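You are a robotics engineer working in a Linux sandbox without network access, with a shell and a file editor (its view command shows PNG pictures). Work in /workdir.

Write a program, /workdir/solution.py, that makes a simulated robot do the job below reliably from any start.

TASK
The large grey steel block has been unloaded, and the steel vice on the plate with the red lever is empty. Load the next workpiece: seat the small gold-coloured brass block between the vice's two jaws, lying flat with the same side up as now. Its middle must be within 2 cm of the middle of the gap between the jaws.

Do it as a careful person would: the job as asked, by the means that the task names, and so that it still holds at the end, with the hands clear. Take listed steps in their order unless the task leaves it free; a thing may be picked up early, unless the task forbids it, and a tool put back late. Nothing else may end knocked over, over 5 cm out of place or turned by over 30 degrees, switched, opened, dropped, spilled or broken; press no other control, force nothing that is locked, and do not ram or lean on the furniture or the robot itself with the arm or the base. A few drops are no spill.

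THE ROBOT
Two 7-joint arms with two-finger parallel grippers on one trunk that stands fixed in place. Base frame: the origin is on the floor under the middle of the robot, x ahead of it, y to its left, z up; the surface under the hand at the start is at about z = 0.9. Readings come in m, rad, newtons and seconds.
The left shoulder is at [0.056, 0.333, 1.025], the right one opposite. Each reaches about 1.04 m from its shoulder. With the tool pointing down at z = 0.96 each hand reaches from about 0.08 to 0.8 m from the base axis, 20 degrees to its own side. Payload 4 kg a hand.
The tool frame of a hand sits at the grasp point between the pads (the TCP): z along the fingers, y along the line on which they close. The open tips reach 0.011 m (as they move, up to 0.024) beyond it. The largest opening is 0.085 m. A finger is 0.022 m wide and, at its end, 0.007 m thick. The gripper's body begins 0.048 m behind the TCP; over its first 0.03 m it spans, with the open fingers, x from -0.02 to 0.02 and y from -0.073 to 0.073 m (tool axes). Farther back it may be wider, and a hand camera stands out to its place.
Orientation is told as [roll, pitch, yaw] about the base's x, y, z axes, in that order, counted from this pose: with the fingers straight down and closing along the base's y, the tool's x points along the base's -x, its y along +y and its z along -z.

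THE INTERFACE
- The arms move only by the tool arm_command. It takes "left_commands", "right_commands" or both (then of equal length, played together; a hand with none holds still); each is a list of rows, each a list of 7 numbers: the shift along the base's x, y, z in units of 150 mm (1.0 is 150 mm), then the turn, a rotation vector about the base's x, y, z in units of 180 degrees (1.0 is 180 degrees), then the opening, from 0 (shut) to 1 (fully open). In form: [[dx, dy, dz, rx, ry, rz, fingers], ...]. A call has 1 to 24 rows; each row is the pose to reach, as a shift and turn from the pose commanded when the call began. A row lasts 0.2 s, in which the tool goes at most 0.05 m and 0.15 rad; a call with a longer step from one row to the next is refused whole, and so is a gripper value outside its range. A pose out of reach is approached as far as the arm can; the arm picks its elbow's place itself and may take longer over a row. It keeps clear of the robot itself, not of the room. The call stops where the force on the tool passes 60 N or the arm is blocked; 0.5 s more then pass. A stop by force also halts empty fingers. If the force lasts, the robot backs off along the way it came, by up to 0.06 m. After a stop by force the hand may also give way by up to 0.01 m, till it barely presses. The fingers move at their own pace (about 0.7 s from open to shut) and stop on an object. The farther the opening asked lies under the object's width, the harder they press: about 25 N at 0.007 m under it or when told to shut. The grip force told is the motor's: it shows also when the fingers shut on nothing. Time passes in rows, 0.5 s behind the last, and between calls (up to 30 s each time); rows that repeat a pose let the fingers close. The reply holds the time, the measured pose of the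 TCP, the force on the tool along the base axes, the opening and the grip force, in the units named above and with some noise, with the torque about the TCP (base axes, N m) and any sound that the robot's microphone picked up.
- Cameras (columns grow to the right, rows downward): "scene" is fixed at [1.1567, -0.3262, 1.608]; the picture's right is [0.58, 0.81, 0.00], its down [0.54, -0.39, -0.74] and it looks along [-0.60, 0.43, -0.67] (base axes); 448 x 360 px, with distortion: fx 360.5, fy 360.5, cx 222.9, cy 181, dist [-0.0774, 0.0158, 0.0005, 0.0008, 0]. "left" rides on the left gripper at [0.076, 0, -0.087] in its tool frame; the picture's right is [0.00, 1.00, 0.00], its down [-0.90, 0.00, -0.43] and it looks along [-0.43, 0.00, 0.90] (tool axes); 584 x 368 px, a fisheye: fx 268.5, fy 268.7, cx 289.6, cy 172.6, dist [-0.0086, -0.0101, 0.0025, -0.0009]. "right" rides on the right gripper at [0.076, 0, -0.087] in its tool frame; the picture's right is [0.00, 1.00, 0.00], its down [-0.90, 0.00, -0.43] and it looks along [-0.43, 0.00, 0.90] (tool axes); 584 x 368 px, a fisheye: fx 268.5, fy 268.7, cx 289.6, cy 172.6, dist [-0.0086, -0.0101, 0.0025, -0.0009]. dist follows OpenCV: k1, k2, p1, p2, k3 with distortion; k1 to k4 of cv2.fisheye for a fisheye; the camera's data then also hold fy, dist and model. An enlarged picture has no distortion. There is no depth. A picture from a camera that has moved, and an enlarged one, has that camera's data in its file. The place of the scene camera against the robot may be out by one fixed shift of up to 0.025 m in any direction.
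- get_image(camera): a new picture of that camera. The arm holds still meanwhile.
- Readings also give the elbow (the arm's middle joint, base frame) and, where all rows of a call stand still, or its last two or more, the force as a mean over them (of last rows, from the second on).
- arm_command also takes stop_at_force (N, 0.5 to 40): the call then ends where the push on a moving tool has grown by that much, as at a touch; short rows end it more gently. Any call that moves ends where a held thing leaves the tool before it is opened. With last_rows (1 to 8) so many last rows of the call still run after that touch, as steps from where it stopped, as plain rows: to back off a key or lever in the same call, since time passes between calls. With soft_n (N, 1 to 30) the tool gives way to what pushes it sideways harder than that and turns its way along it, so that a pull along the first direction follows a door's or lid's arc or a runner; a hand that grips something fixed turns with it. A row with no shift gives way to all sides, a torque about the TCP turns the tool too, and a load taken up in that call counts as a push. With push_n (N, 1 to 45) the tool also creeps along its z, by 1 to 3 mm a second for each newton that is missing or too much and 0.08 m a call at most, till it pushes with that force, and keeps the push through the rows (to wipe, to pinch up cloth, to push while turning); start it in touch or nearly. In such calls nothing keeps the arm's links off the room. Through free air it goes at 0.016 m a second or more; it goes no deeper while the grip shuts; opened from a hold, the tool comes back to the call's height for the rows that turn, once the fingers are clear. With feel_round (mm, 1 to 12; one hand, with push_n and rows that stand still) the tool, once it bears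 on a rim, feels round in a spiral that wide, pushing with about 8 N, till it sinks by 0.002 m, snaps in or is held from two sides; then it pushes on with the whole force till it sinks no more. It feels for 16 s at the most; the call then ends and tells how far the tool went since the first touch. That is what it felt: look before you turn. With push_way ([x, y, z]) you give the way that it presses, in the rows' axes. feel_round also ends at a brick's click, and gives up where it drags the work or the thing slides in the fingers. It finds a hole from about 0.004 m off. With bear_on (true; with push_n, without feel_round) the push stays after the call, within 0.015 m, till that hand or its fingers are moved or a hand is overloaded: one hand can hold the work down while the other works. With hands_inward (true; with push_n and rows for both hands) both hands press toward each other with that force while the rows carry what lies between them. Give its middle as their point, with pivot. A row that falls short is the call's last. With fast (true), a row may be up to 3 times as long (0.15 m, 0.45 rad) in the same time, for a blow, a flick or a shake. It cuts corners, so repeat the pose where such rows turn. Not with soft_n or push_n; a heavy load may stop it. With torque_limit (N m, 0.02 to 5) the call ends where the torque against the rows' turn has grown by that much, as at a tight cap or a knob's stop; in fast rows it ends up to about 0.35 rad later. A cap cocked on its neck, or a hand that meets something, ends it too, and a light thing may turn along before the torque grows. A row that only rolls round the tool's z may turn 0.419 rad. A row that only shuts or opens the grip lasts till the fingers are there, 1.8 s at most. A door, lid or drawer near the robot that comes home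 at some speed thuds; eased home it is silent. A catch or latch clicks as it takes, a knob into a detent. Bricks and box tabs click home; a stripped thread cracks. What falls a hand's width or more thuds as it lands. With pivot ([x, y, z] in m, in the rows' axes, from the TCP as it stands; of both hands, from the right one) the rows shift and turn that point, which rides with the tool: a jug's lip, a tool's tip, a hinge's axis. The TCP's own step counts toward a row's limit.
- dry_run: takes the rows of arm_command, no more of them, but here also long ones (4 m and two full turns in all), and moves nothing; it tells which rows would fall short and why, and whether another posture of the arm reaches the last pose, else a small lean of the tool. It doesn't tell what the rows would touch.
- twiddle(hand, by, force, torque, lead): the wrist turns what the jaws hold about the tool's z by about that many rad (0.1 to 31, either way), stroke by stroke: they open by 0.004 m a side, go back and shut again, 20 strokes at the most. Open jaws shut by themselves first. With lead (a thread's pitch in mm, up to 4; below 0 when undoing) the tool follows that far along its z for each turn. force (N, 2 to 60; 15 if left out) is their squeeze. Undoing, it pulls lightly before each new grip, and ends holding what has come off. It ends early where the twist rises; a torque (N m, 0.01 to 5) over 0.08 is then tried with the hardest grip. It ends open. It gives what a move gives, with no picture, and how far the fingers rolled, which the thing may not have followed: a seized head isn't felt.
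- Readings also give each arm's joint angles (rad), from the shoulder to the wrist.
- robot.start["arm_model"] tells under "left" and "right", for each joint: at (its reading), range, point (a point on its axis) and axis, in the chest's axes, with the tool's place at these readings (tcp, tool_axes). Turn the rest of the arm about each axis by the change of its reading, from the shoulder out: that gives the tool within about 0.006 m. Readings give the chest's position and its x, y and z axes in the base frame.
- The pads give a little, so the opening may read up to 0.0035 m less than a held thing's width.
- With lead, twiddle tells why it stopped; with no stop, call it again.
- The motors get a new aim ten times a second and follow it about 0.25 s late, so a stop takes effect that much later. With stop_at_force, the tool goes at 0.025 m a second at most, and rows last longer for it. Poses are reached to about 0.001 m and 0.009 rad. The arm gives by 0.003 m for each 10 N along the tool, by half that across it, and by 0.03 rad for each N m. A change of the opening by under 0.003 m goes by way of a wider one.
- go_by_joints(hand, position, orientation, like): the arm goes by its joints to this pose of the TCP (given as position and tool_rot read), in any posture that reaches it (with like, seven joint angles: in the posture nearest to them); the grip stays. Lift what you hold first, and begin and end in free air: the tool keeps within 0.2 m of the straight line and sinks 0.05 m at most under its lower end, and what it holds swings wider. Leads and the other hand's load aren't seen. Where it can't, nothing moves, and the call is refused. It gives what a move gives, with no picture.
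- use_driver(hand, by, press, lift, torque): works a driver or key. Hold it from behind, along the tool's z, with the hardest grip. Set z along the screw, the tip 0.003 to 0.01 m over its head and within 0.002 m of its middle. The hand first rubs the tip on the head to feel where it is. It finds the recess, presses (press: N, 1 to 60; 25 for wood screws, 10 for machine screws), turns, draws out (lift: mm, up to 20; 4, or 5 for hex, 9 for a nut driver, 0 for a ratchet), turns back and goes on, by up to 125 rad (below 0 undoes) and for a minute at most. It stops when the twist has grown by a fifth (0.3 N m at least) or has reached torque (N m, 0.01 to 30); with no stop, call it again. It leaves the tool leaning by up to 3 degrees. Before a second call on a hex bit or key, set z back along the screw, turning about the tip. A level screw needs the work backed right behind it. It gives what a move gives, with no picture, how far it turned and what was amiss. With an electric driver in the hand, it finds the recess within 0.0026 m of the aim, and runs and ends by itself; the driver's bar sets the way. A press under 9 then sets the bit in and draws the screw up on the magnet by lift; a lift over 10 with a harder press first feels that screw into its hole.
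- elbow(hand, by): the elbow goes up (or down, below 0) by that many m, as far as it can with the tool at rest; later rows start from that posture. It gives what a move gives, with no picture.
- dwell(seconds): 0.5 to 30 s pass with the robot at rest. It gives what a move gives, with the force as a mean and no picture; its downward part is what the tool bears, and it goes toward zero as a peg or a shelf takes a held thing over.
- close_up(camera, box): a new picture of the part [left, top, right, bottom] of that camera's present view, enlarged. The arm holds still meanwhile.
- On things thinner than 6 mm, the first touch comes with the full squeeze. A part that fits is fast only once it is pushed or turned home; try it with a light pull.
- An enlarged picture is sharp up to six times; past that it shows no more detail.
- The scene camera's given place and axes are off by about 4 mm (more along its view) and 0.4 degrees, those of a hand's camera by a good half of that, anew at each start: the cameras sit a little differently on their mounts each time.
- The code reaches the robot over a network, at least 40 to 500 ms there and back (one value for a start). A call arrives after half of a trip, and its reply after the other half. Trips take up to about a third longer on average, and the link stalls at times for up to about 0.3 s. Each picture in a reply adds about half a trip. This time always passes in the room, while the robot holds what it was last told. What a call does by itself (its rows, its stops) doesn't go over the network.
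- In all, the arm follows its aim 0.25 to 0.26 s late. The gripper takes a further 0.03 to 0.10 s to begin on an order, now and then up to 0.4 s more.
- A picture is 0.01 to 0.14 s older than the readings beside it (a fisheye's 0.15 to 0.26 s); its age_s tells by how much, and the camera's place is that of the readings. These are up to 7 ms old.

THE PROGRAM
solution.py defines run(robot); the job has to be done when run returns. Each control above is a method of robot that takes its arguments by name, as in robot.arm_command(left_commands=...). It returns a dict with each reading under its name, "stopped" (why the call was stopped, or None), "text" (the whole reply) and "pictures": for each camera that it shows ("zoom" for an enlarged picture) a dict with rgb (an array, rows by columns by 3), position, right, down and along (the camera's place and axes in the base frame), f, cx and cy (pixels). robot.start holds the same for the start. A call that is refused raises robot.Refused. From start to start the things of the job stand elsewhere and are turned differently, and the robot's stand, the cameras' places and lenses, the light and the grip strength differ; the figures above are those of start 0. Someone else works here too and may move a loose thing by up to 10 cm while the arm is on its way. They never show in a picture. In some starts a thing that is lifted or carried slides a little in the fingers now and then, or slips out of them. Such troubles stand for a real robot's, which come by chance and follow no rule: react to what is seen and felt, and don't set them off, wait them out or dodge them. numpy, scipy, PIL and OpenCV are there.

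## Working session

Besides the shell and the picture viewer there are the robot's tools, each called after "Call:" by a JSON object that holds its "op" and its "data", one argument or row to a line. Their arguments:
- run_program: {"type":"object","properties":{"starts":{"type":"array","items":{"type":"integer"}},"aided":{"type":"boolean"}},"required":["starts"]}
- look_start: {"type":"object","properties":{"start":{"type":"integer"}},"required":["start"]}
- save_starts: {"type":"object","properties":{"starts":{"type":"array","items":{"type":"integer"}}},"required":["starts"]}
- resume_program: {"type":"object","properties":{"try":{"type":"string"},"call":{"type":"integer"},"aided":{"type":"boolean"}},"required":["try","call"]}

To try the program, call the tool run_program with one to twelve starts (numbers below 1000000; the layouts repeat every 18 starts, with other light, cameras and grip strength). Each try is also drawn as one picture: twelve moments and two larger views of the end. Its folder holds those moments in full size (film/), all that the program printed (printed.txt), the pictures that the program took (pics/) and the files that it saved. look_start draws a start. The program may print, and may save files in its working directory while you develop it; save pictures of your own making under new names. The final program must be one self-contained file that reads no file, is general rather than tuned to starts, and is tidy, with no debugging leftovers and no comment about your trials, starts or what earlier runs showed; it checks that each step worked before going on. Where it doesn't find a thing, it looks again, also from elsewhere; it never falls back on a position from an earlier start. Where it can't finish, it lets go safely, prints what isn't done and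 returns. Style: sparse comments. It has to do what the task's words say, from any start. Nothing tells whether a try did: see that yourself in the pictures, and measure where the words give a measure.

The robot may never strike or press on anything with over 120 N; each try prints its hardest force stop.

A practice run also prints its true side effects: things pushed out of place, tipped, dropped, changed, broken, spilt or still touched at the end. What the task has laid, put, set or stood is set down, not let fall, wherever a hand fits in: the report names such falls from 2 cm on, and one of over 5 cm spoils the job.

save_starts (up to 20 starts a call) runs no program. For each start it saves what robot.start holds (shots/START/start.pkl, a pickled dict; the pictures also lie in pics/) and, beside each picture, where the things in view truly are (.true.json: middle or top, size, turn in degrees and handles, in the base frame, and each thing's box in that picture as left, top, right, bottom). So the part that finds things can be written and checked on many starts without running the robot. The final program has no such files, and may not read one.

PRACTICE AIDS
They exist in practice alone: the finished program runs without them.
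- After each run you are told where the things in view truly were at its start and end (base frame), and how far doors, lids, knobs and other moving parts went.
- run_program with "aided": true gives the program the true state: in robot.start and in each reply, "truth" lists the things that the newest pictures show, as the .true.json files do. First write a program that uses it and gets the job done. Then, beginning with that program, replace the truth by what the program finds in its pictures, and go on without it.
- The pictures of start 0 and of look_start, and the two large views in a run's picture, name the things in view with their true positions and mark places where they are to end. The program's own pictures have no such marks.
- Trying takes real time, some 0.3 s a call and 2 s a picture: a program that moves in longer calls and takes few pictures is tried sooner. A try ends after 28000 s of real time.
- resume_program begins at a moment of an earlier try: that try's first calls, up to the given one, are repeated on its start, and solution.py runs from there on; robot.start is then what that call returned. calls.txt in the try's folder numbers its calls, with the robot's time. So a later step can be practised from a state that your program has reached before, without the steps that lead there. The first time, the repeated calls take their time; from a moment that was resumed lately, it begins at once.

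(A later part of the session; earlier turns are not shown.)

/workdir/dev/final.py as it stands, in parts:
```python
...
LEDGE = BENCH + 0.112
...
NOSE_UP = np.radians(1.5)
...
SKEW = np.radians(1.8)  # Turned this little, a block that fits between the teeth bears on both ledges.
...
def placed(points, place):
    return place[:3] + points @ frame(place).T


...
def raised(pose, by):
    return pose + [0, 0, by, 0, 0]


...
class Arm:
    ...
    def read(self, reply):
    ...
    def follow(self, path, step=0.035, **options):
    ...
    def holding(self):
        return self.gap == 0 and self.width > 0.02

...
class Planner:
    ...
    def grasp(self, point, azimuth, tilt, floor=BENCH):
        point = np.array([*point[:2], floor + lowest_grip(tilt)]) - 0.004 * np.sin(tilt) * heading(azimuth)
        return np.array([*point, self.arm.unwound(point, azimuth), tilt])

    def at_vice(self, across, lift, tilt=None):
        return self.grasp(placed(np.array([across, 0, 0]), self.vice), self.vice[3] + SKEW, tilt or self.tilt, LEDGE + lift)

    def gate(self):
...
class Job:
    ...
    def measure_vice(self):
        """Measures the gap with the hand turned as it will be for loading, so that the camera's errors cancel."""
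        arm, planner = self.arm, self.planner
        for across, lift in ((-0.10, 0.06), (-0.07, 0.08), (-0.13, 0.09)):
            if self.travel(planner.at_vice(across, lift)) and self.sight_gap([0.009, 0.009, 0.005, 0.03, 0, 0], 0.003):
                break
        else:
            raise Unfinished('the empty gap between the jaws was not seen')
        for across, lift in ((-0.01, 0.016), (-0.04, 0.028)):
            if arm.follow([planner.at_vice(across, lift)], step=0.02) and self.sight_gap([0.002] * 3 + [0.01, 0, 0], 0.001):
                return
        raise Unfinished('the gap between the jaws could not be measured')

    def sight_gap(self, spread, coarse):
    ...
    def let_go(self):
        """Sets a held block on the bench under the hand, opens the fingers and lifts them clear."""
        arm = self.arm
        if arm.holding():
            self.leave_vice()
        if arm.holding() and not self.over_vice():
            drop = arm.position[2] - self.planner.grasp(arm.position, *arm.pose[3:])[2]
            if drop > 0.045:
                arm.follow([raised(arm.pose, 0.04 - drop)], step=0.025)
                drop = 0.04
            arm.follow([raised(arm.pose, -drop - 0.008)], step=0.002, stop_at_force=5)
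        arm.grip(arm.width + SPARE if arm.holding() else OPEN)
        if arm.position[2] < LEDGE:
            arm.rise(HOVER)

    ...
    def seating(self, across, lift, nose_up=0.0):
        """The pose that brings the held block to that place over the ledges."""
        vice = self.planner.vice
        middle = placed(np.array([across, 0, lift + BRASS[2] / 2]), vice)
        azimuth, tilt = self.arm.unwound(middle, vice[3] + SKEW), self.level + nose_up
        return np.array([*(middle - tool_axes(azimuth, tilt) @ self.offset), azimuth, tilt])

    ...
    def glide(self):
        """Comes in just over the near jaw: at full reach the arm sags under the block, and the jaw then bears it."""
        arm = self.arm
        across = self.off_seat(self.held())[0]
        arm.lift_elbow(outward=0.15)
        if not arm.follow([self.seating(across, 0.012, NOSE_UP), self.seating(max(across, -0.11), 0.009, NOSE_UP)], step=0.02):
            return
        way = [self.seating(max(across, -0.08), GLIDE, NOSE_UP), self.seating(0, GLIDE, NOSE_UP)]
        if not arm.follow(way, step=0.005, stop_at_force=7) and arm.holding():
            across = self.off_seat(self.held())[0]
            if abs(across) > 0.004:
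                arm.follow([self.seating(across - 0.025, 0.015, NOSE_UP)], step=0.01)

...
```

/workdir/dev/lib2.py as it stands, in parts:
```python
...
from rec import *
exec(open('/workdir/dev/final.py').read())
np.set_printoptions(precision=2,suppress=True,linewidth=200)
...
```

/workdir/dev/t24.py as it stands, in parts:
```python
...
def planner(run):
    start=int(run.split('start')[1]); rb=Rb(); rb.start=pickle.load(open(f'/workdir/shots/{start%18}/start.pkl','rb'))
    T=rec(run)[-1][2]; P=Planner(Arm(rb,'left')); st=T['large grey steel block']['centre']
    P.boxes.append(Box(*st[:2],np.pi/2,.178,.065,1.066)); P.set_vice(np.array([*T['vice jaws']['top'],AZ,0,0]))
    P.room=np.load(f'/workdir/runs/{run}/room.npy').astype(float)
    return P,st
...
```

```bash
cd /workdir/dev; cp final.py final_v3.py
python - <<'E'
s=open('final.py').read()
old="""                drop = 0.04
            arm.follow([raised(arm.pose, -drop - 0.008)], step=0.002, stop_at_force=5)
"""
new="""                drop = 0.04
            if arm.holding():
                arm.follow([raised(arm.pose, -drop - 0.008)], step=0.002, stop_at_force=5)
"""
assert old in s
s=s.replace(old,new)
open('final.py','w').write(s)
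import ast,re,collections
t=ast.parse(s)
names=collections.Counter(n.id for n in ast.walk(t) if isinstance(n,ast.Name))
attrs=collections.Counter(n.attr for n in ast.walk(t) if isinstance(n,ast.Attribute))
for n in ast.walk(t):
    if isinstance(n,(ast.FunctionDef,ast.ClassDef)) and names[n.name]+attrs[n.name]==0: print('unused def',n.name)
for n in t.body:
    if isinstance(n,ast.Assign):
        for x in ast.walk(n.targets[0]):
            if isinstance(x,ast.Name) and names[x.id]<2: print('unused const',x.id)
for f in ast.walk(t):
    if isinstance(f,ast.FunctionDef):
        st=set(n.id for n in ast.walk(f) if isinstance(n,ast.Name) and isinstance(n.ctx,ast.Store))|set(a.arg for a in f.args.args)
        ld=set(n.id for n in ast.walk(f) if isinstance(n,ast.Name) and isinstance(n.ctx,ast.Load))
        u=st-ld-{'_'}
        if u: print(f.name,u)
for i,l in enumerate(s.split('\n'),1):
    if len(l)>120: print(i,len(l),l.strip()[:60])
E
cat final.py wrap.py > ../solution.py; cat chk.py; ls /workdir /workdir/runs 2>/dev/null | head -50
```

```text
unused def run
unused def __init__
unused def __init__
unused def __init__
unused def __init__
unused def __init__
487 124 return self.grasp(placed(np.array([across, 0, 0]), self.vice
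708 124 if arm.follow([planner.at_vice(across, lift)], step=0.02) an
892 127 if not arm.follow([self.seating(across, 0.012, NOSE_UP), sel
import re,sys,glob,numpy as np
for f in sorted(glob.glob(f'/workdir/runs/{sys.argv[1]}_*/log.txt')):
    worst=(0,''); n={}
    for l in open(f):
        m=re.search(r'#(\d+) t=.* F (\[[^]]*\]) w (\S+)',l)
        if m:
            F=np.array(eval(m[2])); w=float(m[3])
            F2=F+[0,0,7.5] if (0.02<w<0.065 and F[2]<-3.7) else F
            if np.linalg.norm(F2)>worst[0]: worst=(round(float(np.linalg.norm(F2)),1),m[1])
        for k in ('> fetch','> reseat','> lower','> search',' go_ ',' elb ','take False','travel False','left the tool','sight_hold False'):
            if k in l: n[k.strip('> ')]=n.get(k.strip('> '),0)+1
    print(f.split('/')[-2],'maxF',*worst,n)
/workdir:
dev
pics
runs
shots
solution.py
start0

/workdir/runs:
002_start13
002_start16
002_start3
002_start7
003_start13
004_start13
004_start7
005_start16
006_start0
006_start1
007_start0
007_start1
008_start0
009_start0
010_start0
010_start1
010_start13
010_start8
011_start20
011_start21
011_start22
011_start23
011_start24
011_start25
011_start27
011_start28
011_start29
011_start30
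011_start32
011_start33
012_start19
012_start22
013_start19
013_start22
013_start23
013_start33
014_start36
014_start37
014_start38
014_start39
014_start40
```

```bash
cd /workdir/dev
python - <<'E'
s=open('final.py').read()
def rep(a,b):
    global s
    assert s.count(a)==1,a
    s=s.replace(a,b)
rep("""        return self.grasp(placed(np.array([across, 0, 0]), self.vice), self.vice[3] + SKEW, tilt or self.tilt, LEDGE + lift)
""","""        point = placed(np.array([across, 0, 0]), self.vice)
        return self.grasp(point, self.vice[3] + SKEW, tilt or self.tilt, LEDGE + lift)
""")
rep("""            if arm.follow([planner.at_vice(across, lift)], step=0.02) and self.sight_gap([0.002] * 3 + [0.01, 0, 0], 0.001):
""","""            arrived = arm.follow([planner.at_vice(across, lift)], step=0.02)
            if arrived and self.sight_gap([0.002, 0.002, 0.002, 0.01, 0, 0], 0.001):
""")
rep("""        if not arm.follow([self.seating(across, 0.012, NOSE_UP), self.seating(max(across, -0.11), 0.009, NOSE_UP)], step=0.02):
""","""        way = [self.seating(across, 0.012, NOSE_UP), self.seating(max(across, -0.11), 0.009, NOSE_UP)]
        if not arm.follow(way, step=0.02):
""")
open('final.py','w').write(s)
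E
awk 'length>120' final.py; cat final.py wrap.py > ../solution.py; python -c "import ast;ast.parse(open('/workdir/solution.py').read())"
```

```text
(no output)
```

Call:
{"op": "run_program", "data": {
  "starts": [100,101,102,103,104,105,106,107,108]
}}

```text
start 100: the program ran to its end; ended at 123 s after 47 calls; force stops 0; side effects: none; picture: runs/021_start100/film.png
truly, at the start (base frame, m): brass blank middle [0.273, -0.073, 0.915], turned -132.0 degrees; vice jaws top [0.9, 0.0, 1.012], turned -109.0 degrees; red T-handle vice wrench middle [0.549, -0.129, 0.912], turned -85.0 degrees; swarf tin middle [0.54, -0.248, 0.925], turned -90.0 degrees; swarf curl middle [0.533, -0.251, 0.909], turned -93.0 degrees; large grey steel block middle [0.33, 0.3, 0.983], turned -90.0 degrees; swarf curl middle [0.547, -0.248, 0.909], turned -87.0 degrees; swarf curl middle [0.56, -0.251, 0.909], turned -81.0 degrees; paint brush middle [0.53, -0.438, 0.908], turned -82.0 degrees; aluminium blank middle [0.71, -0.368, 0.92], turned -86.0 degrees; blue shop rag middle [0.572, 0.368, 0.901]
truly, at the end (base frame, m): brass blank middle [0.901, 0.0, 1.027], turned 163.0 degrees; vice jaws top [0.9, 0.0, 1.012], turned -109.0 degrees; front vice jaw middle [0.86, 0.014, 0.996], slid to 0.0004 (shut -0.012, open 0.022); brass vice spindle middle [0.897, 0.001, 0.969], turned to -65.0 degrees (shut -3960.0, open 2160.0); steel centring vice middle [0.9, 0.0, 0.945], turned -109.0 degrees; back vice jaw middle [0.94, -0.014, 0.996], slid to 0.0004 (shut -0.012, open 0.022); red plate lock lever middle [0.831, -0.126, 0.923], turned to 0.0 degrees (shut 0.0, open 60.0); red T-handle vice wrench middle [0.549, -0.129, 0.912], turned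 -85.0 degrees; swarf curl middle [0.56, -0.251, 0.909], turned -81.0 degrees; blue shop rag middle [0.572, 0.368, 0.901]; swarf tin middle [0.54, -0.248, 0.925], turned -90.0 degrees; swarf curl middle [0.547, -0.248, 0.909], turned -87.0 degrees; swarf curl middle [0.533, -0.251, 0.909], turned -93.0 degrees; paint brush middle [0.53, -0.438, 0.908], turned -82.0 degrees
truly, parts that move: front vice jaw slides from -12 (shut) to 22 (open) mm: 0.4 at the start, 0.4 to 0.4 on the way, 0.4 at the end; brass vice spindle turns from -3960 (shut) to 2160 (open) degrees: -65 at the start, -65 to -65 on the way, -65 at the end; back vice jaw slides from -12 (shut) to 22 (open) mm: 0.4 at the start, 0.4 to 0.4 on the way, 0.4 at the end; red plate lock lever turns from 0 (shut) to 60 (open) degrees: 0 at the start, 0 to 0 on the way, 0 at the end
INSPECT [0.63 0.35 0.1 ] [-16.6   0.1   0.2]
The brass block is seated between the jaws.

start 101: the program ran to its end; ended at 166 s after 70 calls; force stops 0; side effects: none; picture: runs/021_start101/film.png
truly, at the start (base frame, m): brass blank middle [0.298, -0.064, 0.915], turned 178.0 degrees; vice jaws top [0.9, 0.05, 1.012], turned -109.0 degrees; large grey steel block middle [0.33, 0.35, 0.983], turned -90.0 degrees; swarf tin middle [0.54, -0.19, 0.925], turned -90.0 degrees; swarf curl middle [0.533, -0.193, 0.909], turned -93.0 degrees; swarf curl middle [0.547, -0.19, 0.909], turned -87.0 degrees; swarf curl middle [0.56, -0.193, 0.909], turned -81.0 degrees; red T-handle vice wrench middle [0.549, -0.071, 0.912], turned -85.0 degrees; paint brush middle [0.53, -0.38, 0.908], turned -82.0 degrees; blue shop rag middle [0.572, 0.418, 0.901]; aluminium blank middle [0.71, -0.31, 0.92],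 turned -86.0 degrees; aluminium blank middle [0.7, -0.43, 0.92], turned -96.0 degrees
truly, at the end (base frame, m): brass blank middle [0.901, 0.05, 1.027], turned 163.0 degrees; vice jaws top [0.9, 0.05, 1.012], turned -109.0 degrees; front vice jaw middle [0.86, 0.064, 0.996], slid to 0.0004 (shut -0.012, open 0.022); brass vice spindle middle [0.897, 0.051, 0.969], turned to -65.0 degrees (shut -3960.0, open 2160.0); steel centring vice middle [0.9, 0.05, 0.945], turned -109.0 degrees; back vice jaw middle [0.94, 0.036, 0.996], slid to 0.0004 (shut -0.012, open 0.022); red plate lock lever middle [0.831, -0.076, 0.923], turned to 0.0 degrees (shut 0.0, open 60.0); red T-handle vice wrench middle [0.549, -0.071, 0.912], turned -85.0 degrees; swarf curl middle [0.56, -0.193, 0.909], turned -81.0 degrees; swarf tin middle [0.54, -0.19, 0.925], turned -90.0 degrees; swarf curl middle [0.547, -0.19, 0.909], turned -87.0 degrees; blue shop rag middle [0.572, 0.418, 0.901]; paint brush middle [0.53, -0.38, 0.908], turned -82.0 degrees
truly, parts that move: front vice jaw slides from -12 (shut) to 22 (open) mm: 0.4 at the start, 0.4 to 0.4 on the way, 0.4 at the end; brass vice spindle turns from -3960 (shut) to 2160 (open) degrees: -65 at the start, -65 to -65 on the way, -65 at the end; red plate lock lever turns from 0 (shut) to 60 (open) degrees: 0 at the start, 0 to 0 on the way, 0 at the end; back vice jaw slides from -12 (shut) to 22 (open) mm: 0.4 at the start, 0.4 to 0.4 on the way, 0.4 at the end
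STOP 21 ['fetch'] stopped in row 12 (left hand): the held thing left the tool; the commanded pose is now the
LIKENESS 0.56
INSPECT [0.33 0.05 0.31] [-16.7   0.3   0.3]
The brass block is seated between the jaws.

start 102: the program ran to its end; ended at 105 s after 46 calls; force stops 0; side effects: none; picture: runs/021_start102/film.png
truly, at the start (base frame, m): brass blank middle [0.364, -0.083, 0.915], turned 137.0 degrees; vice jaws top [0.9, 0.0, 1.012], turned -109.0 degrees; large grey steel block middle [0.33, 0.3, 0.983], turned -90.0 degrees; red T-handle vice wrench middle [0.549, -0.17, 0.912], turned -85.0 degrees; swarf tin middle [0.54, -0.289, 0.925], turned -90.0 degrees; paint brush middle [0.53, -0.479, 0.908], turned -82.0 degrees; aluminium blank middle [0.71, -0.409, 0.92], turned -86.0 degrees; blue shop rag middle [0.572, 0.368, 0.901]
truly, at the end (base frame, m): brass blank middle [0.9, -0.001, 1.027], turned 162.0 degrees; vice jaws top [0.9, 0.0, 1.012], turned -109.0 degrees; front vice jaw middle [0.86, 0.014, 0.996], slid to 0.0004 (shut -0.012, open 0.022); brass vice spindle middle [0.897, 0.001, 0.969], turned to -65.0 degrees (shut -3960.0, open 2160.0); steel centring vice middle [0.9, 0.0, 0.945], turned -109.0 degrees; back vice jaw middle [0.94, -0.014, 0.996], slid to 0.0004 (shut -0.012, open 0.022); red plate lock lever middle [0.831, -0.126, 0.923], turned to 0.0 degrees (shut 0.0, open 60.0); red T-handle vice wrench middle [0.549, -0.17, 0.912], turned -85.0 degrees; blue shop rag middle [0.572, 0.368, 0.901]; paint brush middle [0.53, -0.479, 0.908], turned -82.0 degrees; swarf curl middle [0.56, -0.292, 0.909], turned -81.0 degrees; swarf tin middle [0.54, -0.289, 0.925], turned -90.0 degrees;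 swarf curl middle [0.547, -0.289, 0.909], turned -87.0 degrees; swarf curl middle [0.533, -0.292, 0.909], turned -93.0 degrees
truly, parts that move: front vice jaw slides from -12 (shut) to 22 (open) mm: 0.4 at the start, 0.4 to 0.4 on the way, 0.4 at the end; brass vice spindle turns from -3960 (shut) to 2160 (open) degrees: -65 at the start, -65 to -65 on the way, -65 at the end; back vice jaw slides from -12 (shut) to 22 (open) mm: 0.4 at the start, 0.4 to 0.4 on the way, 0.4 at the end; red plate lock lever turns from 0 (shut) to 60 (open) degrees: 0 at the start, 0 to 0 on the way, 0 at the end
INSPECT [-0.33 -0.83  0.46] [-17.5   0.7   0.1]
The brass block is seated between the jaws.

start 103: the program ran to its end; ended at 108 s after 46 calls; force stops 0; side effects: none; picture: runs/021_start103/film.png
truly, at the start (base frame, m): brass blank middle [0.562, 0.078, 0.915], turned -112.0 degrees; vice jaws top [0.95, 0.0, 1.012], turned -109.0 degrees; large grey steel block middle [0.38, 0.3, 0.983], turned -90.0 degrees; red T-handle vice wrench middle [0.599, -0.108, 0.912], turned -85.0 degrees; swarf tin middle [0.59, -0.227, 0.925], turned -90.0 degrees
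truly, at the end (base frame, m): brass blank middle [0.95, -0.002, 1.027], turned 162.0 degrees; vice jaws top [0.95, 0.0, 1.012], turned -109.0 degrees; front vice jaw middle [0.91, 0.014, 0.996], slid to 0.0004 (shut -0.012, open 0.022); brass vice spindle middle [0.947, 0.001, 0.969], turned to -65.0 degrees (shut -3960.0, open 2160.0); steel centring vice middle [0.95, 0.0, 0.945], turned -109.0 degrees; back vice jaw middle [0.99, -0.014, 0.996], slid to 0.0004 (shut -0.012, open 0.022); red plate lock lever middle [0.881, -0.126, 0.923], turned to 0.0 degrees (shut 0.0, open 60.0); red T-handle vice wrench middle [0.599, -0.108, 0.912], turned -85.0 degrees; swarf curl middle [0.61, -0.23, 0.909], turned -81.0 degrees; swarf tin middle [0.59, -0.227, 0.925], turned -90.0 degrees; swarf curl middle [0.597, -0.227, 0.909], turned -87.0 degrees; blue shop rag middle [0.622, 0.368, 0.901]; aluminium blank middle [0.76, -0.347, 0.92], turned -86.0 degrees
truly, parts that move: front vice jaw slides from -12 (shut) to 22 (open) mm: 0.4 at the start, 0.4 to 0.4 on the way, 0.4 at the end; brass vice spindle turns from -3960 (shut) to 2160 (open) degrees: -65 at the start, -65 to -65 on the way, -65 at the end; red plate lock lever turns from 0 (shut) to 60 (open) degrees: 0 at the start, 0 to 0 on the way, 0 at the end; back vice jaw slides from -12 (shut) to 22 (open) mm: 0.4 at the start, 0.4 to 0.4 on the way, 0.4 at the end
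INSPECT [ 0.32 -1.02  0.38] [-17.6  -0.2   0.2]
The brass block is seated between the jaws.

start 104: the program ran to its end; ended at 115 s after 46 calls; force stops 0; side effects: none; picture: runs/021_start104/film.png
truly, at the start (base frame, m): brass blank middle [0.312, 0.186, 0.915], turned 8.0 degrees; vice jaws top [0.9, 0.05, 1.012], turned -109.0 degrees; swarf tin middle [0.54, -0.164, 0.925], turned -90.0 degrees; swarf curl middle [0.533, -0.167, 0.909], turned -93.0 degrees; swarf curl middle [0.547, -0.164, 0.909], turned -87.0 degrees; red T-handle vice wrench middle [0.549, -0.045, 0.912], turned -85.0 degrees; swarf curl middle [0.56, -0.167, 0.909], turned -81.0 degrees; large grey steel block middle [0.33, 0.35, 0.983], turned -90.0 degrees; paint brush middle [0.53, -0.354, 0.908], turned -82.0 degrees; aluminium blank middle [0.71, -0.284, 0.92], turned -86.0 degrees; aluminium blank middle [0.7, -0.404, 0.92], turned -96.0 degrees
truly, at the end (base frame, m): brass blank middle [0.9, 0.05, 1.027], turned -18.0 degrees; vice jaws top [0.9, 0.05, 1.012], turned -109.0 degrees; front vice jaw middle [0.86, 0.064, 0.996], slid to 0.0004 (shut -0.012, open 0.022); brass vice spindle middle [0.897, 0.051, 0.969], turned to -65.0 degrees (shut -3960.0, open 2160.0); steel centring vice middle [0.9, 0.05, 0.945], turned -109.0 degrees; back vice jaw middle [0.94, 0.036, 0.996], slid to 0.0004 (shut -0.012, open 0.022); red plate lock lever middle [0.831, -0.076, 0.923], turned to 0.0 degrees (shut 0.0, open 60.0); red T-handle vice wrench middle [0.549, -0.045, 0.912], turned -85.0 degrees; swarf curl middle [0.56, -0.167, 0.909], turned -81.0 degrees; swarf tin middle [0.54, -0.164, 0.925], turned -90.0 degrees; swarf curl middle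 [0.547, -0.164, 0.909], turned -87.0 degrees; swarf curl middle [0.533, -0.167, 0.909], turned -93.0 degrees; blue shop rag middle [0.572, 0.418, 0.901]; aluminium blank middle [0.71, -0.284, 0.92], turned -86.0 degrees
truly, parts that move: front vice jaw slides from -12 (shut) to 22 (open) mm: 0.4 at the start, 0.4 to 0.4 on the way, 0.4 at the end; brass vice spindle turns from -3960 (shut) to 2160 (open) degrees: -65 at the start, -65 to -65 on the way, -65 at the end; red plate lock lever turns from 0 (shut) to 60 (open) degrees: 0 at the start, 0 to 0 on the way, 0 at the end; back vice jaw slides from -12 (shut) to 22 (open) mm: 0.4 at the start, 0.4 to 0.4 on the way, 0.4 at the end
INSPECT [-0.41  0.25  0.3 ] [-17.9   0.7   0.2]
The brass block is seated between the jaws.

start 105: the program ran to its end; ended at 164 s after 70 calls; force stops 0; side effects: none; picture: runs/021_start105/film.png
truly, at the start (base frame, m): brass blank middle [0.338, 0.127, 0.915], turned -81.0 degrees; vice jaws top [0.9, 0.0, 1.012], turned -109.0 degrees; large grey steel block middle [0.33, 0.3, 0.983], turned -90.0 degrees; red T-handle vice wrench middle [0.482, -0.251, 0.912], turned -85.0 degrees; blue shop rag middle [0.572, 0.368, 0.901]; swarf tin middle [0.473, -0.37, 0.925], turned -90.0 degrees; swarf curl middle [0.48, -0.37, 0.909], turned -87.0 degrees; swarf curl middle [0.466, -0.373, 0.909], turned -93.0 degrees; swarf curl middle [0.493, -0.373, 0.909], turned -81.0 degrees; red plate lock lever middle [0.831, -0.126, 0.923], turned to 0.0 degrees (shut 0.0, open 60.0)
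truly, at the end (base frame, m): brass blank middle [0.786, 0.02, 0.915], turned 26.0 degrees; vice jaws top [0.9, 0.0, 1.012], turned -109.0 degrees; front vice jaw middle [0.86, 0.014, 0.996], slid to 0.0004 (shut -0.012, open 0.022); brass vice spindle middle [0.897, 0.001, 0.969], turned to -65.0 degrees (shut -3960.0, open 2160.0); steel centring vice middle [0.9, 0.0, 0.945], turned -109.0 degrees; back vice jaw middle [0.94, -0.014, 0.996], slid to 0.0004 (shut -0.012, open 0.022); red plate lock lever middle [0.831, -0.126, 0.923], turned to 0.0 degrees (shut 0.0, open 60.0); paint brush middle [0.463, -0.56, 0.908], turned -82.0 degrees; blue shop rag middle [0.572, 0.368, 0.901]; swarf tin middle [0.473, -0.37, 0.925], turned -90.0 degrees; swarf curl middle [0.466, -0.373, 0.909], turned -93.0 degrees; swarf curl middle [0.48, -0.37, 0.909], turned -87.0 degrees; swarf curl middle [0.493, -0.373, 0.909], turned -81.0 degrees; red T-handle vice wrench middle [0.482, -0.251, 0.912], turned -85.0 degrees
truly, parts that move: red plate lock lever turns from 0 (shut) to 60 (open) degrees: 0 at the start, 0 to 0 on the way, 0 at the end; front vice jaw slides from -12 (shut) to 22 (open) mm: 0.4 at the start, 0.4 to 0.4 on the way, 0.4 at the end; brass vice spindle turns from -3960 (shut) to 2160 (open) degrees: -65 at the start, -65 to -65 on the way, -65 at the end; back vice jaw slides from -12 (shut) to 22 (open) mm: 0.4 at the start, 0.4 to 0.4 on the way, 0.4 at the end
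LIKENESS 0.51
LIKENESS 0.50
STOP 58 ['load'] stopped in row 9 (left hand): the held thing left the tool; the commanded pose is now the 
LIKENESS 0.51
STOP 67 ['load'] stopped in row 9 (left hand): the held thing left the tool; the commanded pose is now the 
Not done: the brass block is not seated in the vice (there is no room for the hand at the brass block).

start 106: the program ran to its end; ended at 126 s after 55 calls; force stops 0; side effects: none; picture: runs/021_start106/film.png
truly, at the start (base frame, m): brass blank middle [0.718, -0.044, 0.915], turned -77.0 degrees; vice jaws top [0.9, 0.0, 1.012], turned -109.0 degrees; large grey steel block middle [0.33, 0.3, 0.983], turned -90.0 degrees; red T-handle vice wrench middle [0.549, -0.176, 0.912], turned -85.0 degrees; swarf tin middle [0.54, -0.295, 0.925], turned -90.0 degrees; blue shop rag middle [0.572, 0.368, 0.901]
truly, at the end (base frame, m): brass blank middle [0.9, 0.0, 1.027], turned -17.0 degrees; vice jaws top [0.9, 0.0, 1.012], turned -109.0 degrees; front vice jaw middle [0.86, 0.014, 0.996], slid to 0.0004 (shut -0.012, open 0.022); brass vice spindle middle [0.897, 0.001, 0.969], turned to -65.0 degrees (shut -3960.0, open 2160.0); steel centring vice middle [0.9, 0.0, 0.945], turned -109.0 degrees; back vice jaw middle [0.94, -0.014, 0.996], slid to 0.0004 (shut -0.012, open 0.022); red plate lock lever middle [0.831, -0.126, 0.923], turned to 0.0 degrees (shut 0.0, open 60.0); red T-handle vice wrench middle [0.549, -0.176, 0.912], turned -85.0 degrees; blue shop rag middle [0.572, 0.368, 0.901]; paint brush middle [0.53, -0.485, 0.908], turned -82.0 degrees; swarf curl middle [0.56, -0.298, 0.909], turned -81.0 degrees; swarf tin middle [0.54, -0.295, 0.925], turned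 -90.0 degrees; swarf curl middle [0.547, -0.295, 0.909], turned -87.0 degrees; swarf curl middle [0.533, -0.298, 0.909], turned -93.0 degrees
truly, parts that move: front vice jaw slides from -12 (shut) to 22 (open) mm: 0.4 at the start, 0.4 to 0.4 on the way, 0.4 at the end; brass vice spindle turns from -3960 (shut) to 2160 (open) degrees: -65 at the start, -65 to -65 on the way, -65 at the end; back vice jaw slides from -12 (shut) to 22 (open) mm: 0.4 at the start, 0.4 to 0.4 on the way, 0.4 at the end; red plate lock lever turns from 0 (shut) to 60 (open) degrees: 0 at the start, 0 to 0 on the way, 0 at the end
INSPECT [-0.49  0.68 -0.4 ] [-16.6   0.6   1.1]
The brass block is seated between the jaws.

start 107: the program ran to its end; ended at 102 s after 46 calls; force stops 0; side effects: none; picture: runs/021_start107/film.png
truly, at the start (base frame, m): brass blank middle [0.671, -0.092, 0.915], turned -81.0 degrees; vice jaws top [0.9, 0.0, 1.012], turned -109.0 degrees; large grey steel block middle [0.33, 0.3, 0.983], turned -90.0 degrees; red T-handle vice wrench middle [0.549, -0.284, 0.912], turned -85.0 degrees; swarf tin middle [0.54, -0.403, 0.925], turned -90.0 degrees; swarf curl middle [0.547, -0.403, 0.909], turned -87.0 degrees; blue shop rag middle [0.572, 0.368, 0.901]; swarf curl middle [0.56, -0.406, 0.909], turned -81.0 degrees
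truly, at the end (base frame, m): brass blank middle [0.901, 0.0, 1.027], turned -17.0 degrees; vice jaws top [0.9, 0.0, 1.012], turned -109.0 degrees; front vice jaw middle [0.86, 0.014, 0.996], slid to 0.0004 (shut -0.012, open 0.022); brass vice spindle middle [0.897, 0.001, 0.969], turned to -65.0 degrees (shut -3960.0, open 2160.0); steel centring vice middle [0.9, 0.0, 0.945], turned -109.0 degrees; back vice jaw middle [0.94, -0.014, 0.996], slid to 0.0004 (shut -0.012, open 0.022); red plate lock lever middle [0.831, -0.126, 0.923], turned to 0.0 degrees (shut 0.0, open 60.0); paint brush middle [0.53, -0.593, 0.908], turned -82.0 degrees; swarf tin middle [0.54, -0.403, 0.925], turned -90.0 degrees; swarf curl middle [0.533, -0.406, 0.909], turned -93.0 degrees; red T-handle vice wrench middle [0.549, -0.284, 0.912], turned -85.0 degrees; swarf curl middle [0.547, -0.403, 0.909], turned -87.0 degrees
truly, parts that move: front vice jaw slides from -12 (shut) to 22 (open) mm: 0.4 at the start, 0.4 to 0.4 on the way, 0.4 at the end; brass vice spindle turns from -3960 (shut) to 2160 (open) degrees: -65 at the start, -65 to -65 on the way, -65 at the end; back vice jaw slides from -12 (shut) to 22 (open) mm: 0.4 at the start, 0.4 to 0.4 on the way, 0.4 at the end; red plate lock lever turns from 0 (shut) to 60 (open) degrees: 0 at the start, 0 to 0 on the way, 0 at the end
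INSPECT [1.03 0.81 0.14] [-17.    0.2  -0. ]
The brass block is seated between the jaws.

start 108: the program ran to its end; ended at 138 s after 49 calls; force stops 0; side effects: none; picture: runs/021_start108/film.png
truly, at the start (base frame, m): brass blank middle [0.365, 0.137, 0.915], turned -39.0 degrees; vice jaws top [0.95, 0.05, 1.012], turned -109.0 degrees; large grey steel block middle [0.38, 0.35, 0.983], turned -90.0 degrees; red T-handle vice wrench middle [0.599, -0.053, 0.912], turned -85.0 degrees; swarf curl middle [0.57, -0.172, 0.909], turned -99.0 degrees; swarf tin middle [0.59, -0.172, 0.925], turned -90.0 degrees; swarf curl middle [0.583, -0.175, 0.909], turned -93.0 degrees; blue shop rag middle [0.622, 0.418, 0.901]; paint brush middle [0.58, -0.362, 0.908], turned -82.0 degrees
truly, at the end (base frame, m): brass blank middle [0.95, 0.05, 1.027], turned -18.0 degrees; vice jaws top [0.95, 0.05, 1.012], turned -109.0 degrees; front vice jaw middle [0.91, 0.064, 0.996], slid to 0.0004 (shut -0.012, open 0.022); brass vice spindle middle [0.947, 0.051, 0.969], turned to -65.0 degrees (shut -3960.0, open 2160.0); steel centring vice middle [0.95, 0.05, 0.945], turned -109.0 degrees; back vice jaw middle [0.99, 0.036, 0.996], slid to 0.0004 (shut -0.012, open 0.022); red plate lock lever middle [0.881, -0.076, 0.923], turned to 0.0 degrees (shut 0.0, open 60.0); red T-handle vice wrench middle [0.599, -0.053, 0.912], turned -85.0 degrees; swarf curl middle [0.61, -0.175, 0.909], turned -81.0 degrees; swarf tin middle [0.59, -0.172, 0.925], turned -90.0 degrees; swarf curl middle [0.597, -0.172, 0.909], turned -87.0 degrees; swarf curl middle [0.583, -0.175, 0.909], turned -93.0 degrees; swarf curl middle [0.57, -0.172, 0.909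], turned -99.0 degrees; blue shop rag middle [0.622, 0.418, 0.901]; aluminium blank middle [0.76, -0.292, 0.92], turned -86.0 degrees
truly, parts that move: front vice jaw slides from -12 (shut) to 22 (open) mm: 0.4 at the start, 0.4 to 0.4 on the way, 0.4 at the end; brass vice spindle turns from -3960 (shut) to 2160 (open) degrees: -65 at the start, -65 to -65 on the way, -65 at the end; red plate lock lever turns from 0 (shut) to 60 (open) degrees: 0 at the start, 0 to 0 on the way, 0 at the end; back vice jaw slides from -12 (shut) to 22 (open) mm: 0.4 at the start, 0.4 to 0.4 on the way, 0.4 at the end
INSPECT [-0.15 -0.01 -0.28] [-17.4   0.2   0.2]
The brass block is seated between the jaws.
```

View /workdir/runs/021_start105/film.png

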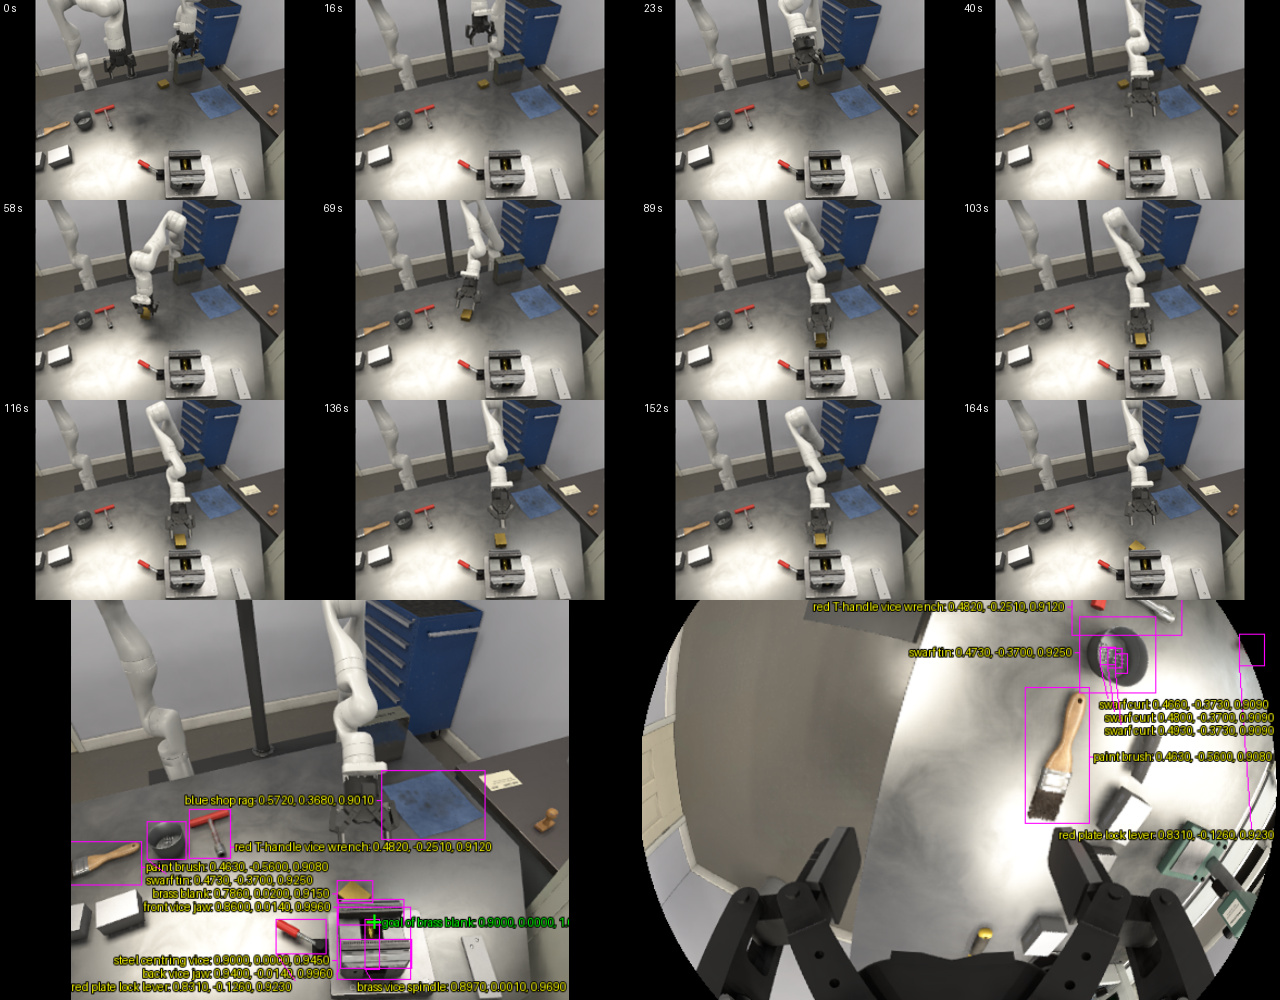

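```bash
cd /workdir/dev; python chk.py 021; cut -c1-230 ../runs/021_start105/log.txt | sed -n '45,220p'
```

```text
021_start100 maxF 3.7 19 {'go_': 1, 'fetch': 2, 'lower': 1}
021_start101 maxF 3.8 32 {'go_': 1, 'fetch': 5, 'left the tool': 1, 'sight_hold False': 1, 'lower': 1}
021_start102 maxF 3.4 40 {'go_': 1, 'fetch': 2, 'lower': 1}
021_start103 maxF 3.2 40 {'go_': 1, 'fetch': 2, 'elb': 1, 'lower': 1}
021_start104 maxF 4.0 40 {'go_': 1, 'fetch': 2, 'lower': 1}
021_start105 maxF 3.2 57 {'go_': 1, 'fetch': 6, 'sight_hold False': 2, 'left the tool': 2}
021_start106 maxF 4.1 49 {'go_': 1, 'fetch': 3, 'take False': 1, 'lower': 1}
021_start107 maxF 4.8 21 {'go_': 1, 'fetch': 2, 'lower': 1}
021_start108 maxF 4.1 31 {'go_': 1, 'fetch': 2, 'lower': 1}
  > spot
    #17 PIC left
    = fit_brass 0.73 [0.3368 0.125  0.9109 1.7378 0.     0.    ]
    = fit_brass 0.19 [0.3377 0.2504 0.9129 1.5356 0.     0.    ]
    = fit_brass 0.21 [0.3302 0.1166 0.9266 0.1995 0.     1.5708]
    = fit_brass 0.28 [0.3473 0.2363 0.9259 1.5359 0.     1.5708]
    = fit_brass 0.32 [0.3349 0.1197 0.9236 1.7432 1.5708 0.    ]
    = fit_brass 0.14 [0.3368 0.221  0.932  1.5338 1.5708 0.    ]
    > oriented
    < oriented [0.3368 0.125  0.9109 1.7378 0.     0.    ] 
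  < spot [0.3368 0.125  0.9109 1.7378 0.     0.    ] 
  > take [ 0.3368  0.125   0.924  -1.4038  0.    ] 0.05
    #18 t=50.7 arm 17 [0.337  0.1243 0.9247] [0.002 0.002 1.732] q [ 0.054  0.332 -0.733  1.993  0.276  0.916  0.48 ] F [0.5, 0.2, 0.2] w 0.0743 
    #19 t=52.5 arm 1 [0.337  0.1244 0.924 ] [0.    0.003 1.733] q [ 0.054  0.332 -0.733  1.997  0.278  0.911  0.478] F [0.7, 0.1, 0.0] w 0.0502 
  < take True 
  #20 t=54.4 arm 6 [0.337  0.1256 0.943 ] [0.    0.002 1.74 ] q [ 0.031  0.295 -0.747  1.963  0.241  0.97   0.508] F [-0.3, 0.0, -7.5] w 0.0502 
  #21 t=58.0 arm 15 [ 0.5477 -0.0506  0.9419] [0.002 0.001 2.553] q [ 0.506  0.86  -0.393  0.922  0.297  1.405 -0.232] F [0.5, 0.5, -7.3] w 0.0502 
  > put_down
    > let_go
      #22 t=61.2 arm 17 [ 0.5483 -0.0508  0.9244] [0.    0.002 2.562] q [ 0.506  0.873 -0.384  0.955  0.298  1.36  -0.244] F [-0.3, 0.1, -4.5] w 0.0502 stopped in row 13 (left hand): the force on the tool changed by as much as was
      #23 t=62.3 arm 1 [ 0.5484 -0.0509  0.9247] [0.    0.002 2.562] q [ 0.506  0.873 -0.384  0.955  0.298  1.36  -0.244] F [0.2, 0.2, 0.8] w 0.0749 
      #24 t=63.6 arm 3 [ 0.5484 -0.0505  0.9842] [0.    0.002 2.562] q [ 0.522  0.841 -0.382  0.817  0.283  1.522 -0.218] F [0.1, 0.2, -0.4] w 0.0749 
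    < let_go None 
    > spot
      #25 PIC left
      = fit_brass 0.69 [ 0.547  -0.052   0.9106  2.5663  0.      0.    ]
      = fit_brass 0.31 [ 0.5525 -0.0639  0.9156  2.5797  0.      1.5708]
      = fit_brass 0.39 [ 0.5548 -0.0635  0.9199  0.9929  1.5708  0.    ]
      > oriented
      < oriented [ 0.547  -0.052   0.9106  2.5663  0.      0.    ] 
    < spot [ 0.547  -0.052   0.9106  2.5663  0.      0.    ] 
  < put_down [ 0.547  -0.052   0.9106  2.5663  0.      0.    ] 
< fetch [ 0.547  -0.052   0.9106  2.5663  0.      0.    ] 
> fetch [ 0.547  -0.052   0.9106  2.5663  0.      0.    ]
  > plan [ 0.547  -0.052   0.9106  2.5663  0.      0.    ]
  < plan Plan(cost=np.float64(0.09845146801537896), pick=array([ 0.5441, -0.0501,  0.9235, -0.5752,  1.0123]), put=None, width=np.float64(0.05)) 
  > travel [ 0.5441 -0.0501  0.9835 -0.5752  1.0123] 0.07400000000000001
    #26 t=68.8 arm 13 [ 0.5434 -0.0502  0.9838] [-0.005  1.007  2.559] q [ 1.326  0.527  0.82   2.124  0.469 -0.442 -0.75 ] F [0.2, -0.9, 0.0] w 0.0749 
  < travel True 
  > spot
    #27 PIC left
    = fit_brass 0.68 [ 0.5487 -0.0523  0.9134  2.5639  0.      0.    ]
    = fit_brass 0.25 [0.9766 0.0396 0.9157 0.0918 0.     0.    ]
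    = fit_brass 0.34 [ 0.5399 -0.0375  0.9244  0.9703  0.      1.5708]
    = fit_brass 0.17 [0.9226 0.0243 0.9242 0.0797 0.     1.5708]
    = fit_brass 0.45 [ 0.5403 -0.0542  0.9253  0.9869  1.5708  0.    ]
    = fit_brass 0.13 [0.9177 0.0325 0.9282 0.0941 1.5708 0.    ]
    > oriented
    < oriented [ 0.5487 -0.0523  0.9134  2.5639  0.      0.    ] 
  < spot [ 0.5487 -0.0523  0.9134  2.5639  0.      0.    ] 
  > take [ 0.5458 -0.0505  0.9235 -0.5776  1.0123] 0.05
    #28 t=75.1 arm 17 [ 0.546  -0.0511  0.9239] [0.005 1.016 2.569] q [ 1.285  0.703  0.798  2.171  0.356 -0.649 -0.728] F [-0.2, 0.2, -0.2] w 0.0749 
    #29 t=76.9 arm 1 [ 0.5459 -0.0511  0.9241] [0.004 1.016 2.571] q [ 1.288  0.703  0.798  2.171  0.353 -0.646 -0.728] F [1.0, -0.2, -0.7] w 0.0508 
  < take True 
  > load [ 0.5487 -0.0523  0.9134  2.5639  0.      0.    ]
    > sight_hold
      #30 PIC zoom
      = fit_brass 0.77 [ 0.5472 -0.0541  0.9151 -0.5677  0.0007  0.    ]
    < sight_hold True off [-319.5345 -164.017  -111.8626] pitch 0.04 level 58.3
    > same_side_up
      = likeness 0.99999994
    < same_side_up True 
    #31 t=79.4 arm 6 [ 0.5461 -0.0509  0.9442] [0.001 1.016 2.568] q [ 1.292  0.642  0.798  2.157  0.382 -0.579 -0.723] F [0.2, -0.3, 2.2] w 0.0499 
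    #32 t=83.6 arm 18 [0.7496 0.0534 1.0455] [0.004 1.039 2.843] q [ 0.682  0.567  0.398  1.642  0.778 -0.105 -0.979] F [-1.0, -0.3, -7.0] w 0.0499 
    > seat
      > sight_hold
        #33 PIC zoom
        = fit_brass 0.78 [ 0.7553  0.0499  1.0138 -0.2987 -0.216   0.    ]
      < sight_hold False off [-156.4336    1.853   -13.2064] pitch -12.38 level 47.2
      > put_down
        > let_go
          #34 t=86.5 arm 8 [0.7487 0.0525 0.9639] [-0.012  1.039  2.829] q [ 0.852  0.757  0.674  1.735  0.593 -0.36  -0.956] F [0.1, 1.1, -8.6] w 0.0499 
          #35 t=89.1 arm 17 [0.7493 0.0527 0.9515] [0.004 1.034 2.843] q [ 0.846  0.78   0.674  1.74   0.569 -0.384 -0.948] F [-0.1, -0.9, -6.8] w 0.0499 stopped in row 10 (left hand): the force on the tool changed by as much as w
          #36 t=90.2 arm 1 [0.7492 0.0528 0.9536] [0.005 1.045 2.843] q [ 0.855  0.784  0.686  1.745  0.555 -0.398 -0.941] F [-1.0, 0.4, 0.3] w 0.0738 
          #37 t=91.4 arm 3 [0.7494 0.0528 1.0129] [0.005 1.044 2.845] q [ 0.778  0.642  0.552  1.689  0.691 -0.225 -0.969] F [0.2, -0.5, -0.2] w 0.0738 
        < let_go None 
        > spot
          #38 PIC left
          = fit_brass 0.73 [0.7526 0.0506 0.9147 2.8539 0.     0.    ]
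          = fit_brass 0.13 [ 0.8862 -0.0003  0.9136  2.693   0.      0.    ]
          = fit_brass 0.36 [0.7502 0.0439 0.9219 2.8784 0.     1.5708]
          = fit_brass 0.09 [0.8632 0.0053 0.9258 1.2601 0.     1.5708]
          = fit_brass 0.45 [0.7457 0.0468 0.9286 1.2862 1.5708 0.    ]
          = fit_brass 0.12 [0.8726 0.0076 0.9267 2.7707 1.5708 0.    ]
          = fit_brass 0.02 [1.2187 0.2541 0.9272 1.9394 1.5708 0.    ]
          > oriented
          < oriented [0.7526 0.0506 0.9147 2.8539 0.     0.    ] 
        < spot [0.7526 0.0506 0.9147 2.8539 0.     0.    ] 
      < put_down [0.7526 0.0506 0.9147 2.8539 0.     0.    ] 
    < seat [0.7526 0.0506 0.9147 2.8539 0.     0.    ] 
  < load [0.7526 0.0506 0.9147 2.8539 0.     0.    ] 
< fetch [0.7526 0.0506 0.9147 2.8539 0.     0.    ] 
> fetch [0.7526 0.0506 0.9147 2.8539 0.     0.    ]
  > plan [0.7526 0.0506 0.9147 2.8539 0.     0.    ]
  < plan Plan(cost=np.float64(0.11234257225536684), pick=array([ 0.7493,  0.0516,  0.9235, -0.2877,  1.0123]), put=None, width=np.float64(0.05)) 
  > travel [ 0.7493  0.0516  0.9835 -0.2877  1.0123] 0.07400000000000001
    #39 t=95.5 arm 3 [0.7487 0.0523 0.9818] [0.    1.007 2.855] q [ 0.784  0.689  0.555  1.691  0.66  -0.229 -0.965] F [0.3, -0.7, 0.6] w 0.0738 
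  < travel True 
  > spot
    #40 PIC left
    = fit_brass 0.7 [0.7527 0.0505 0.9136 2.8475 0.     0.    ]
    = fit_brass 0.14 [ 0.8851  0.0075  0.9206 -0.2082  0.      0.    ]
    = fit_brass 0.36 [0.7402 0.0635 0.9269 1.269  0.     1.5708]
    = fit_brass 0.11 [0.8724 0.0033 0.9246 1.238  0.     1.5708]
    = fit_brass 0.05 [1.2446 0.2655 0.927  0.3934 0.     1.5708]
    = fit_brass 0.49 [0.7489 0.0577 0.9254 1.2874 1.5708 0.    ]
    = fit_brass 0.12 [0.8729 0.0082 0.9325 2.8197 1.5708 0.    ]
    = fit_brass 0.02 [1.1967 0.2712 0.9348 0.4097 1.5708 0.    ]
    > oriented
    < oriented [0.7527 0.0505 0.9136 2.8475 0.     0.    ] 
  < spot [0.7527 0.0505 0.9136 2.8475 0.     0.    ] 
  > take [ 0.7495  0.0515  0.9235 -0.2941  1.0123] 0.05
    #41 t=102.5 arm 16 [0.7494 0.0507 0.9254] [0.004 1.016 2.849] q [ 0.85   0.831  0.674  1.737  0.534 -0.401 -0.942] F [-0.1, -0.1, 0.3] w 0.0738 
    #42 t=104.3 arm 1 [0.7492 0.0507 0.9258] [0.002 1.016 2.85 ] q [ 0.853  0.831  0.677  1.737  0.531 -0.398 -0.941] F [0.4, 0.7, 1.2] w 0.0501 
  < take True 
  > load [0.7527 0.0505 0.9136 2.8475 0.     0.    ]
    > sight_hold
      #43 PIC zoom
      = fit_brass 0.73 [ 0.7517  0.0482  0.9152 -0.2914 -0.0205  0.    ]
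    < sight_hold True off [-159.2904   -0.8769 -111.8388] pitch -1.17 level 57.0
    > same_side_up
      = likeness 0.5068163
    < same_side_up True 
    #44 t=106.8 arm 6 [0.7497 0.0508 0.9468] [-0.003  1.019  2.845] q [ 0.84   0.784  0.651  1.726  0.565 -0.351 -0.942] F [0.0, 0.9, 2.8] w 0.0501 
    #45 t=109.2 arm 9 [0.7479 0.0509 1.0452] [0.002 1.016 2.846] q [ 0.63   0.557  0.307  1.62   0.791 -0.037 -0.965] F [-0.5, 1.4, -7.4] w 0.0501 
    > seat
      > sight_hold
        #46 PIC zoom
        = fit_brass 0.77 [ 0.7555  0.0469  1.0102 -0.2985 -0.3044  0.    ]
      < sight_hold False off [-155.2709   -0.898   -16.7569] pitch -17.44 level 40.8
      > put_down
        > let_go
          #47 t=112.1 arm 8 [0.7484 0.0512 0.9632] [0.002 1.016 2.846] q [ 0.824  0.742  0.628  1.716  0.635 -0.311 -0.981] F [-0.6, 0.9, -7.3] w 0.0501 
          #48 t=114.3 arm 17 [0.7487 0.0515 0.9556] [0.    1.014 2.845] q [ 0.827  0.757  0.635  1.719  0.618 -0.326 -0.972] F [-0.4, 0.3, -7.9] w 0.0501 stopped in row 8 (left hand): the force on the tool changed by as much as wa
          #49 t=115.5 arm 1 [0.7491 0.0513 0.9582] [0.002 1.016 2.845] q [ 0.826  0.752  0.632  1.717  0.62  -0.323 -0.972] F [-0.2, 0.8, -0.4] w 0.0749 
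          #50 t=116.8 arm 3 [0.7496 0.053  1.0187] [-0.002  1.014  2.845] q [ 0.71   0.611  0.44   1.653  0.77  -0.133 -0.998] F [-0.2, 0.1, 0.3] w 0.0749 
        < let_go None 
        > spot
          #51 PIC left
          = fit_brass 0.7 [0.7579 0.047  0.9146 2.846  0.     0.    ]
          = fit_brass 0.13 [ 0.8788 -0.0015  0.9132  1.2395  0.      0.    ]
          = fit_brass 0.34 [0.7547 0.0404 0.9259 2.838  0.     1.5708]
          = fit_brass 0.12 [0.8739 0.0129 0.9232 1.2558 0.     1.5708]
          = fit_brass 0.41 [0.7522 0.0548 0.9361 1.2627 1.5708 0.    ]
          = fit_brass 0.1 [0.8676 0.0077 0.9314 2.6291 1.5708 0.    ]
          = fit_brass 0.03 [1.222  0.2536 0.9274 1.9354 1.5708 0.    ]
          > oriented
          < oriented [0.7579 0.047  0.9146 2.846  0.     0.    ] 
        < spot [0.7579 0.047  0.9146 2.846  0.     0.    ] 
      < put_down [0.7579 0.047  0.9146 2.846  0.     0.    ] 
    < seat [0.7579 0.047  0.9146 2.846  0.     0.    ] 
  < load [0.7579 0.047  0.9146 2.846  0.     0.    ] 
< fetch [0.7579 0.047  0.9146 2.846  0.     0.    ] 
> fetch [0.7579 0.047  0.9146 2.846  0.     0.    ]
  > plan [0.7579 0.047  0.9146 2.846  0.     0.    ]
  < plan Plan(cost=np.float64(0.25328655991765053), pick=array([ 0.7547,  0.0479,  0.9235, -0.2956,  1.0123]), put=None, width=np.float64(0.05)) 
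  > travel [ 0.7547  0.0479  0.9835 -0.2956  1.0123] 0.07400000000000001
    #52 t=121.1 arm 6 [0.7542 0.0457 0.9837] [0.001 1.014 2.845] q [ 0.777  0.7    0.545  1.667  0.674 -0.227 -0.976] F [0.1, -0.3, -0.1] w 0.0749 
  < travel True 
  > spot
    #53 PIC left
    = fit_brass 0.71 [0.7572 0.0474 0.9137 2.8388 0.     0.    ]
    = fit_brass 0.19 [0.8889 0.0031 0.9148 2.813  0.     0.    ]
    = fit_brass 0.4 [0.7448 0.0596 0.9245 1.265  0.     1.5708]
    = fit_brass 0.1 [0.8788 0.0102 0.9181 1.1706 0.     1.5708]
    = fit_brass 0.07 [1.2399 0.2609 0.9296 0.3854 0.     1.5708]
    = fit_brass 0.54 [0.7496 0.0434 0.9253 1.2706 1.5708 0.    ]
    = fit_brass 0.12 [0.8729 0.0089 0.9315 2.8309 1.5708 0.    ]
    = fit_brass 0.06 [1.2351 0.2597 0.9325 1.9459 1.5708 0.    ]
    > oriented
    < oriented [0.7572 0.0474 0.9137 2.8388 0.     0.    ] 
  < spot [0.7572 0.0474 0.9137 2.8388 0.     0.    ] 
  > take [ 0.754   0.0484  0.9235 -0.3028  1.0123] 0.05
    #54 t=128.1 arm 17 [0.7532 0.05   0.9231] [0.001 1.014 2.836] q [ 0.834  0.838  0.663  1.723  0.552 -0.405 -0.948] F [-0.8, 0.0, 0.4] w 0.0749 
    #55 t=129.9 arm 1 [0.7531 0.05   0.9233] [0.    1.014 2.838] q [ 0.834  0.836  0.661  1.723  0.553 -0.401 -0.948] F [1.1, 0.2, 0.8] w 0.0506 
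  < take True 
```

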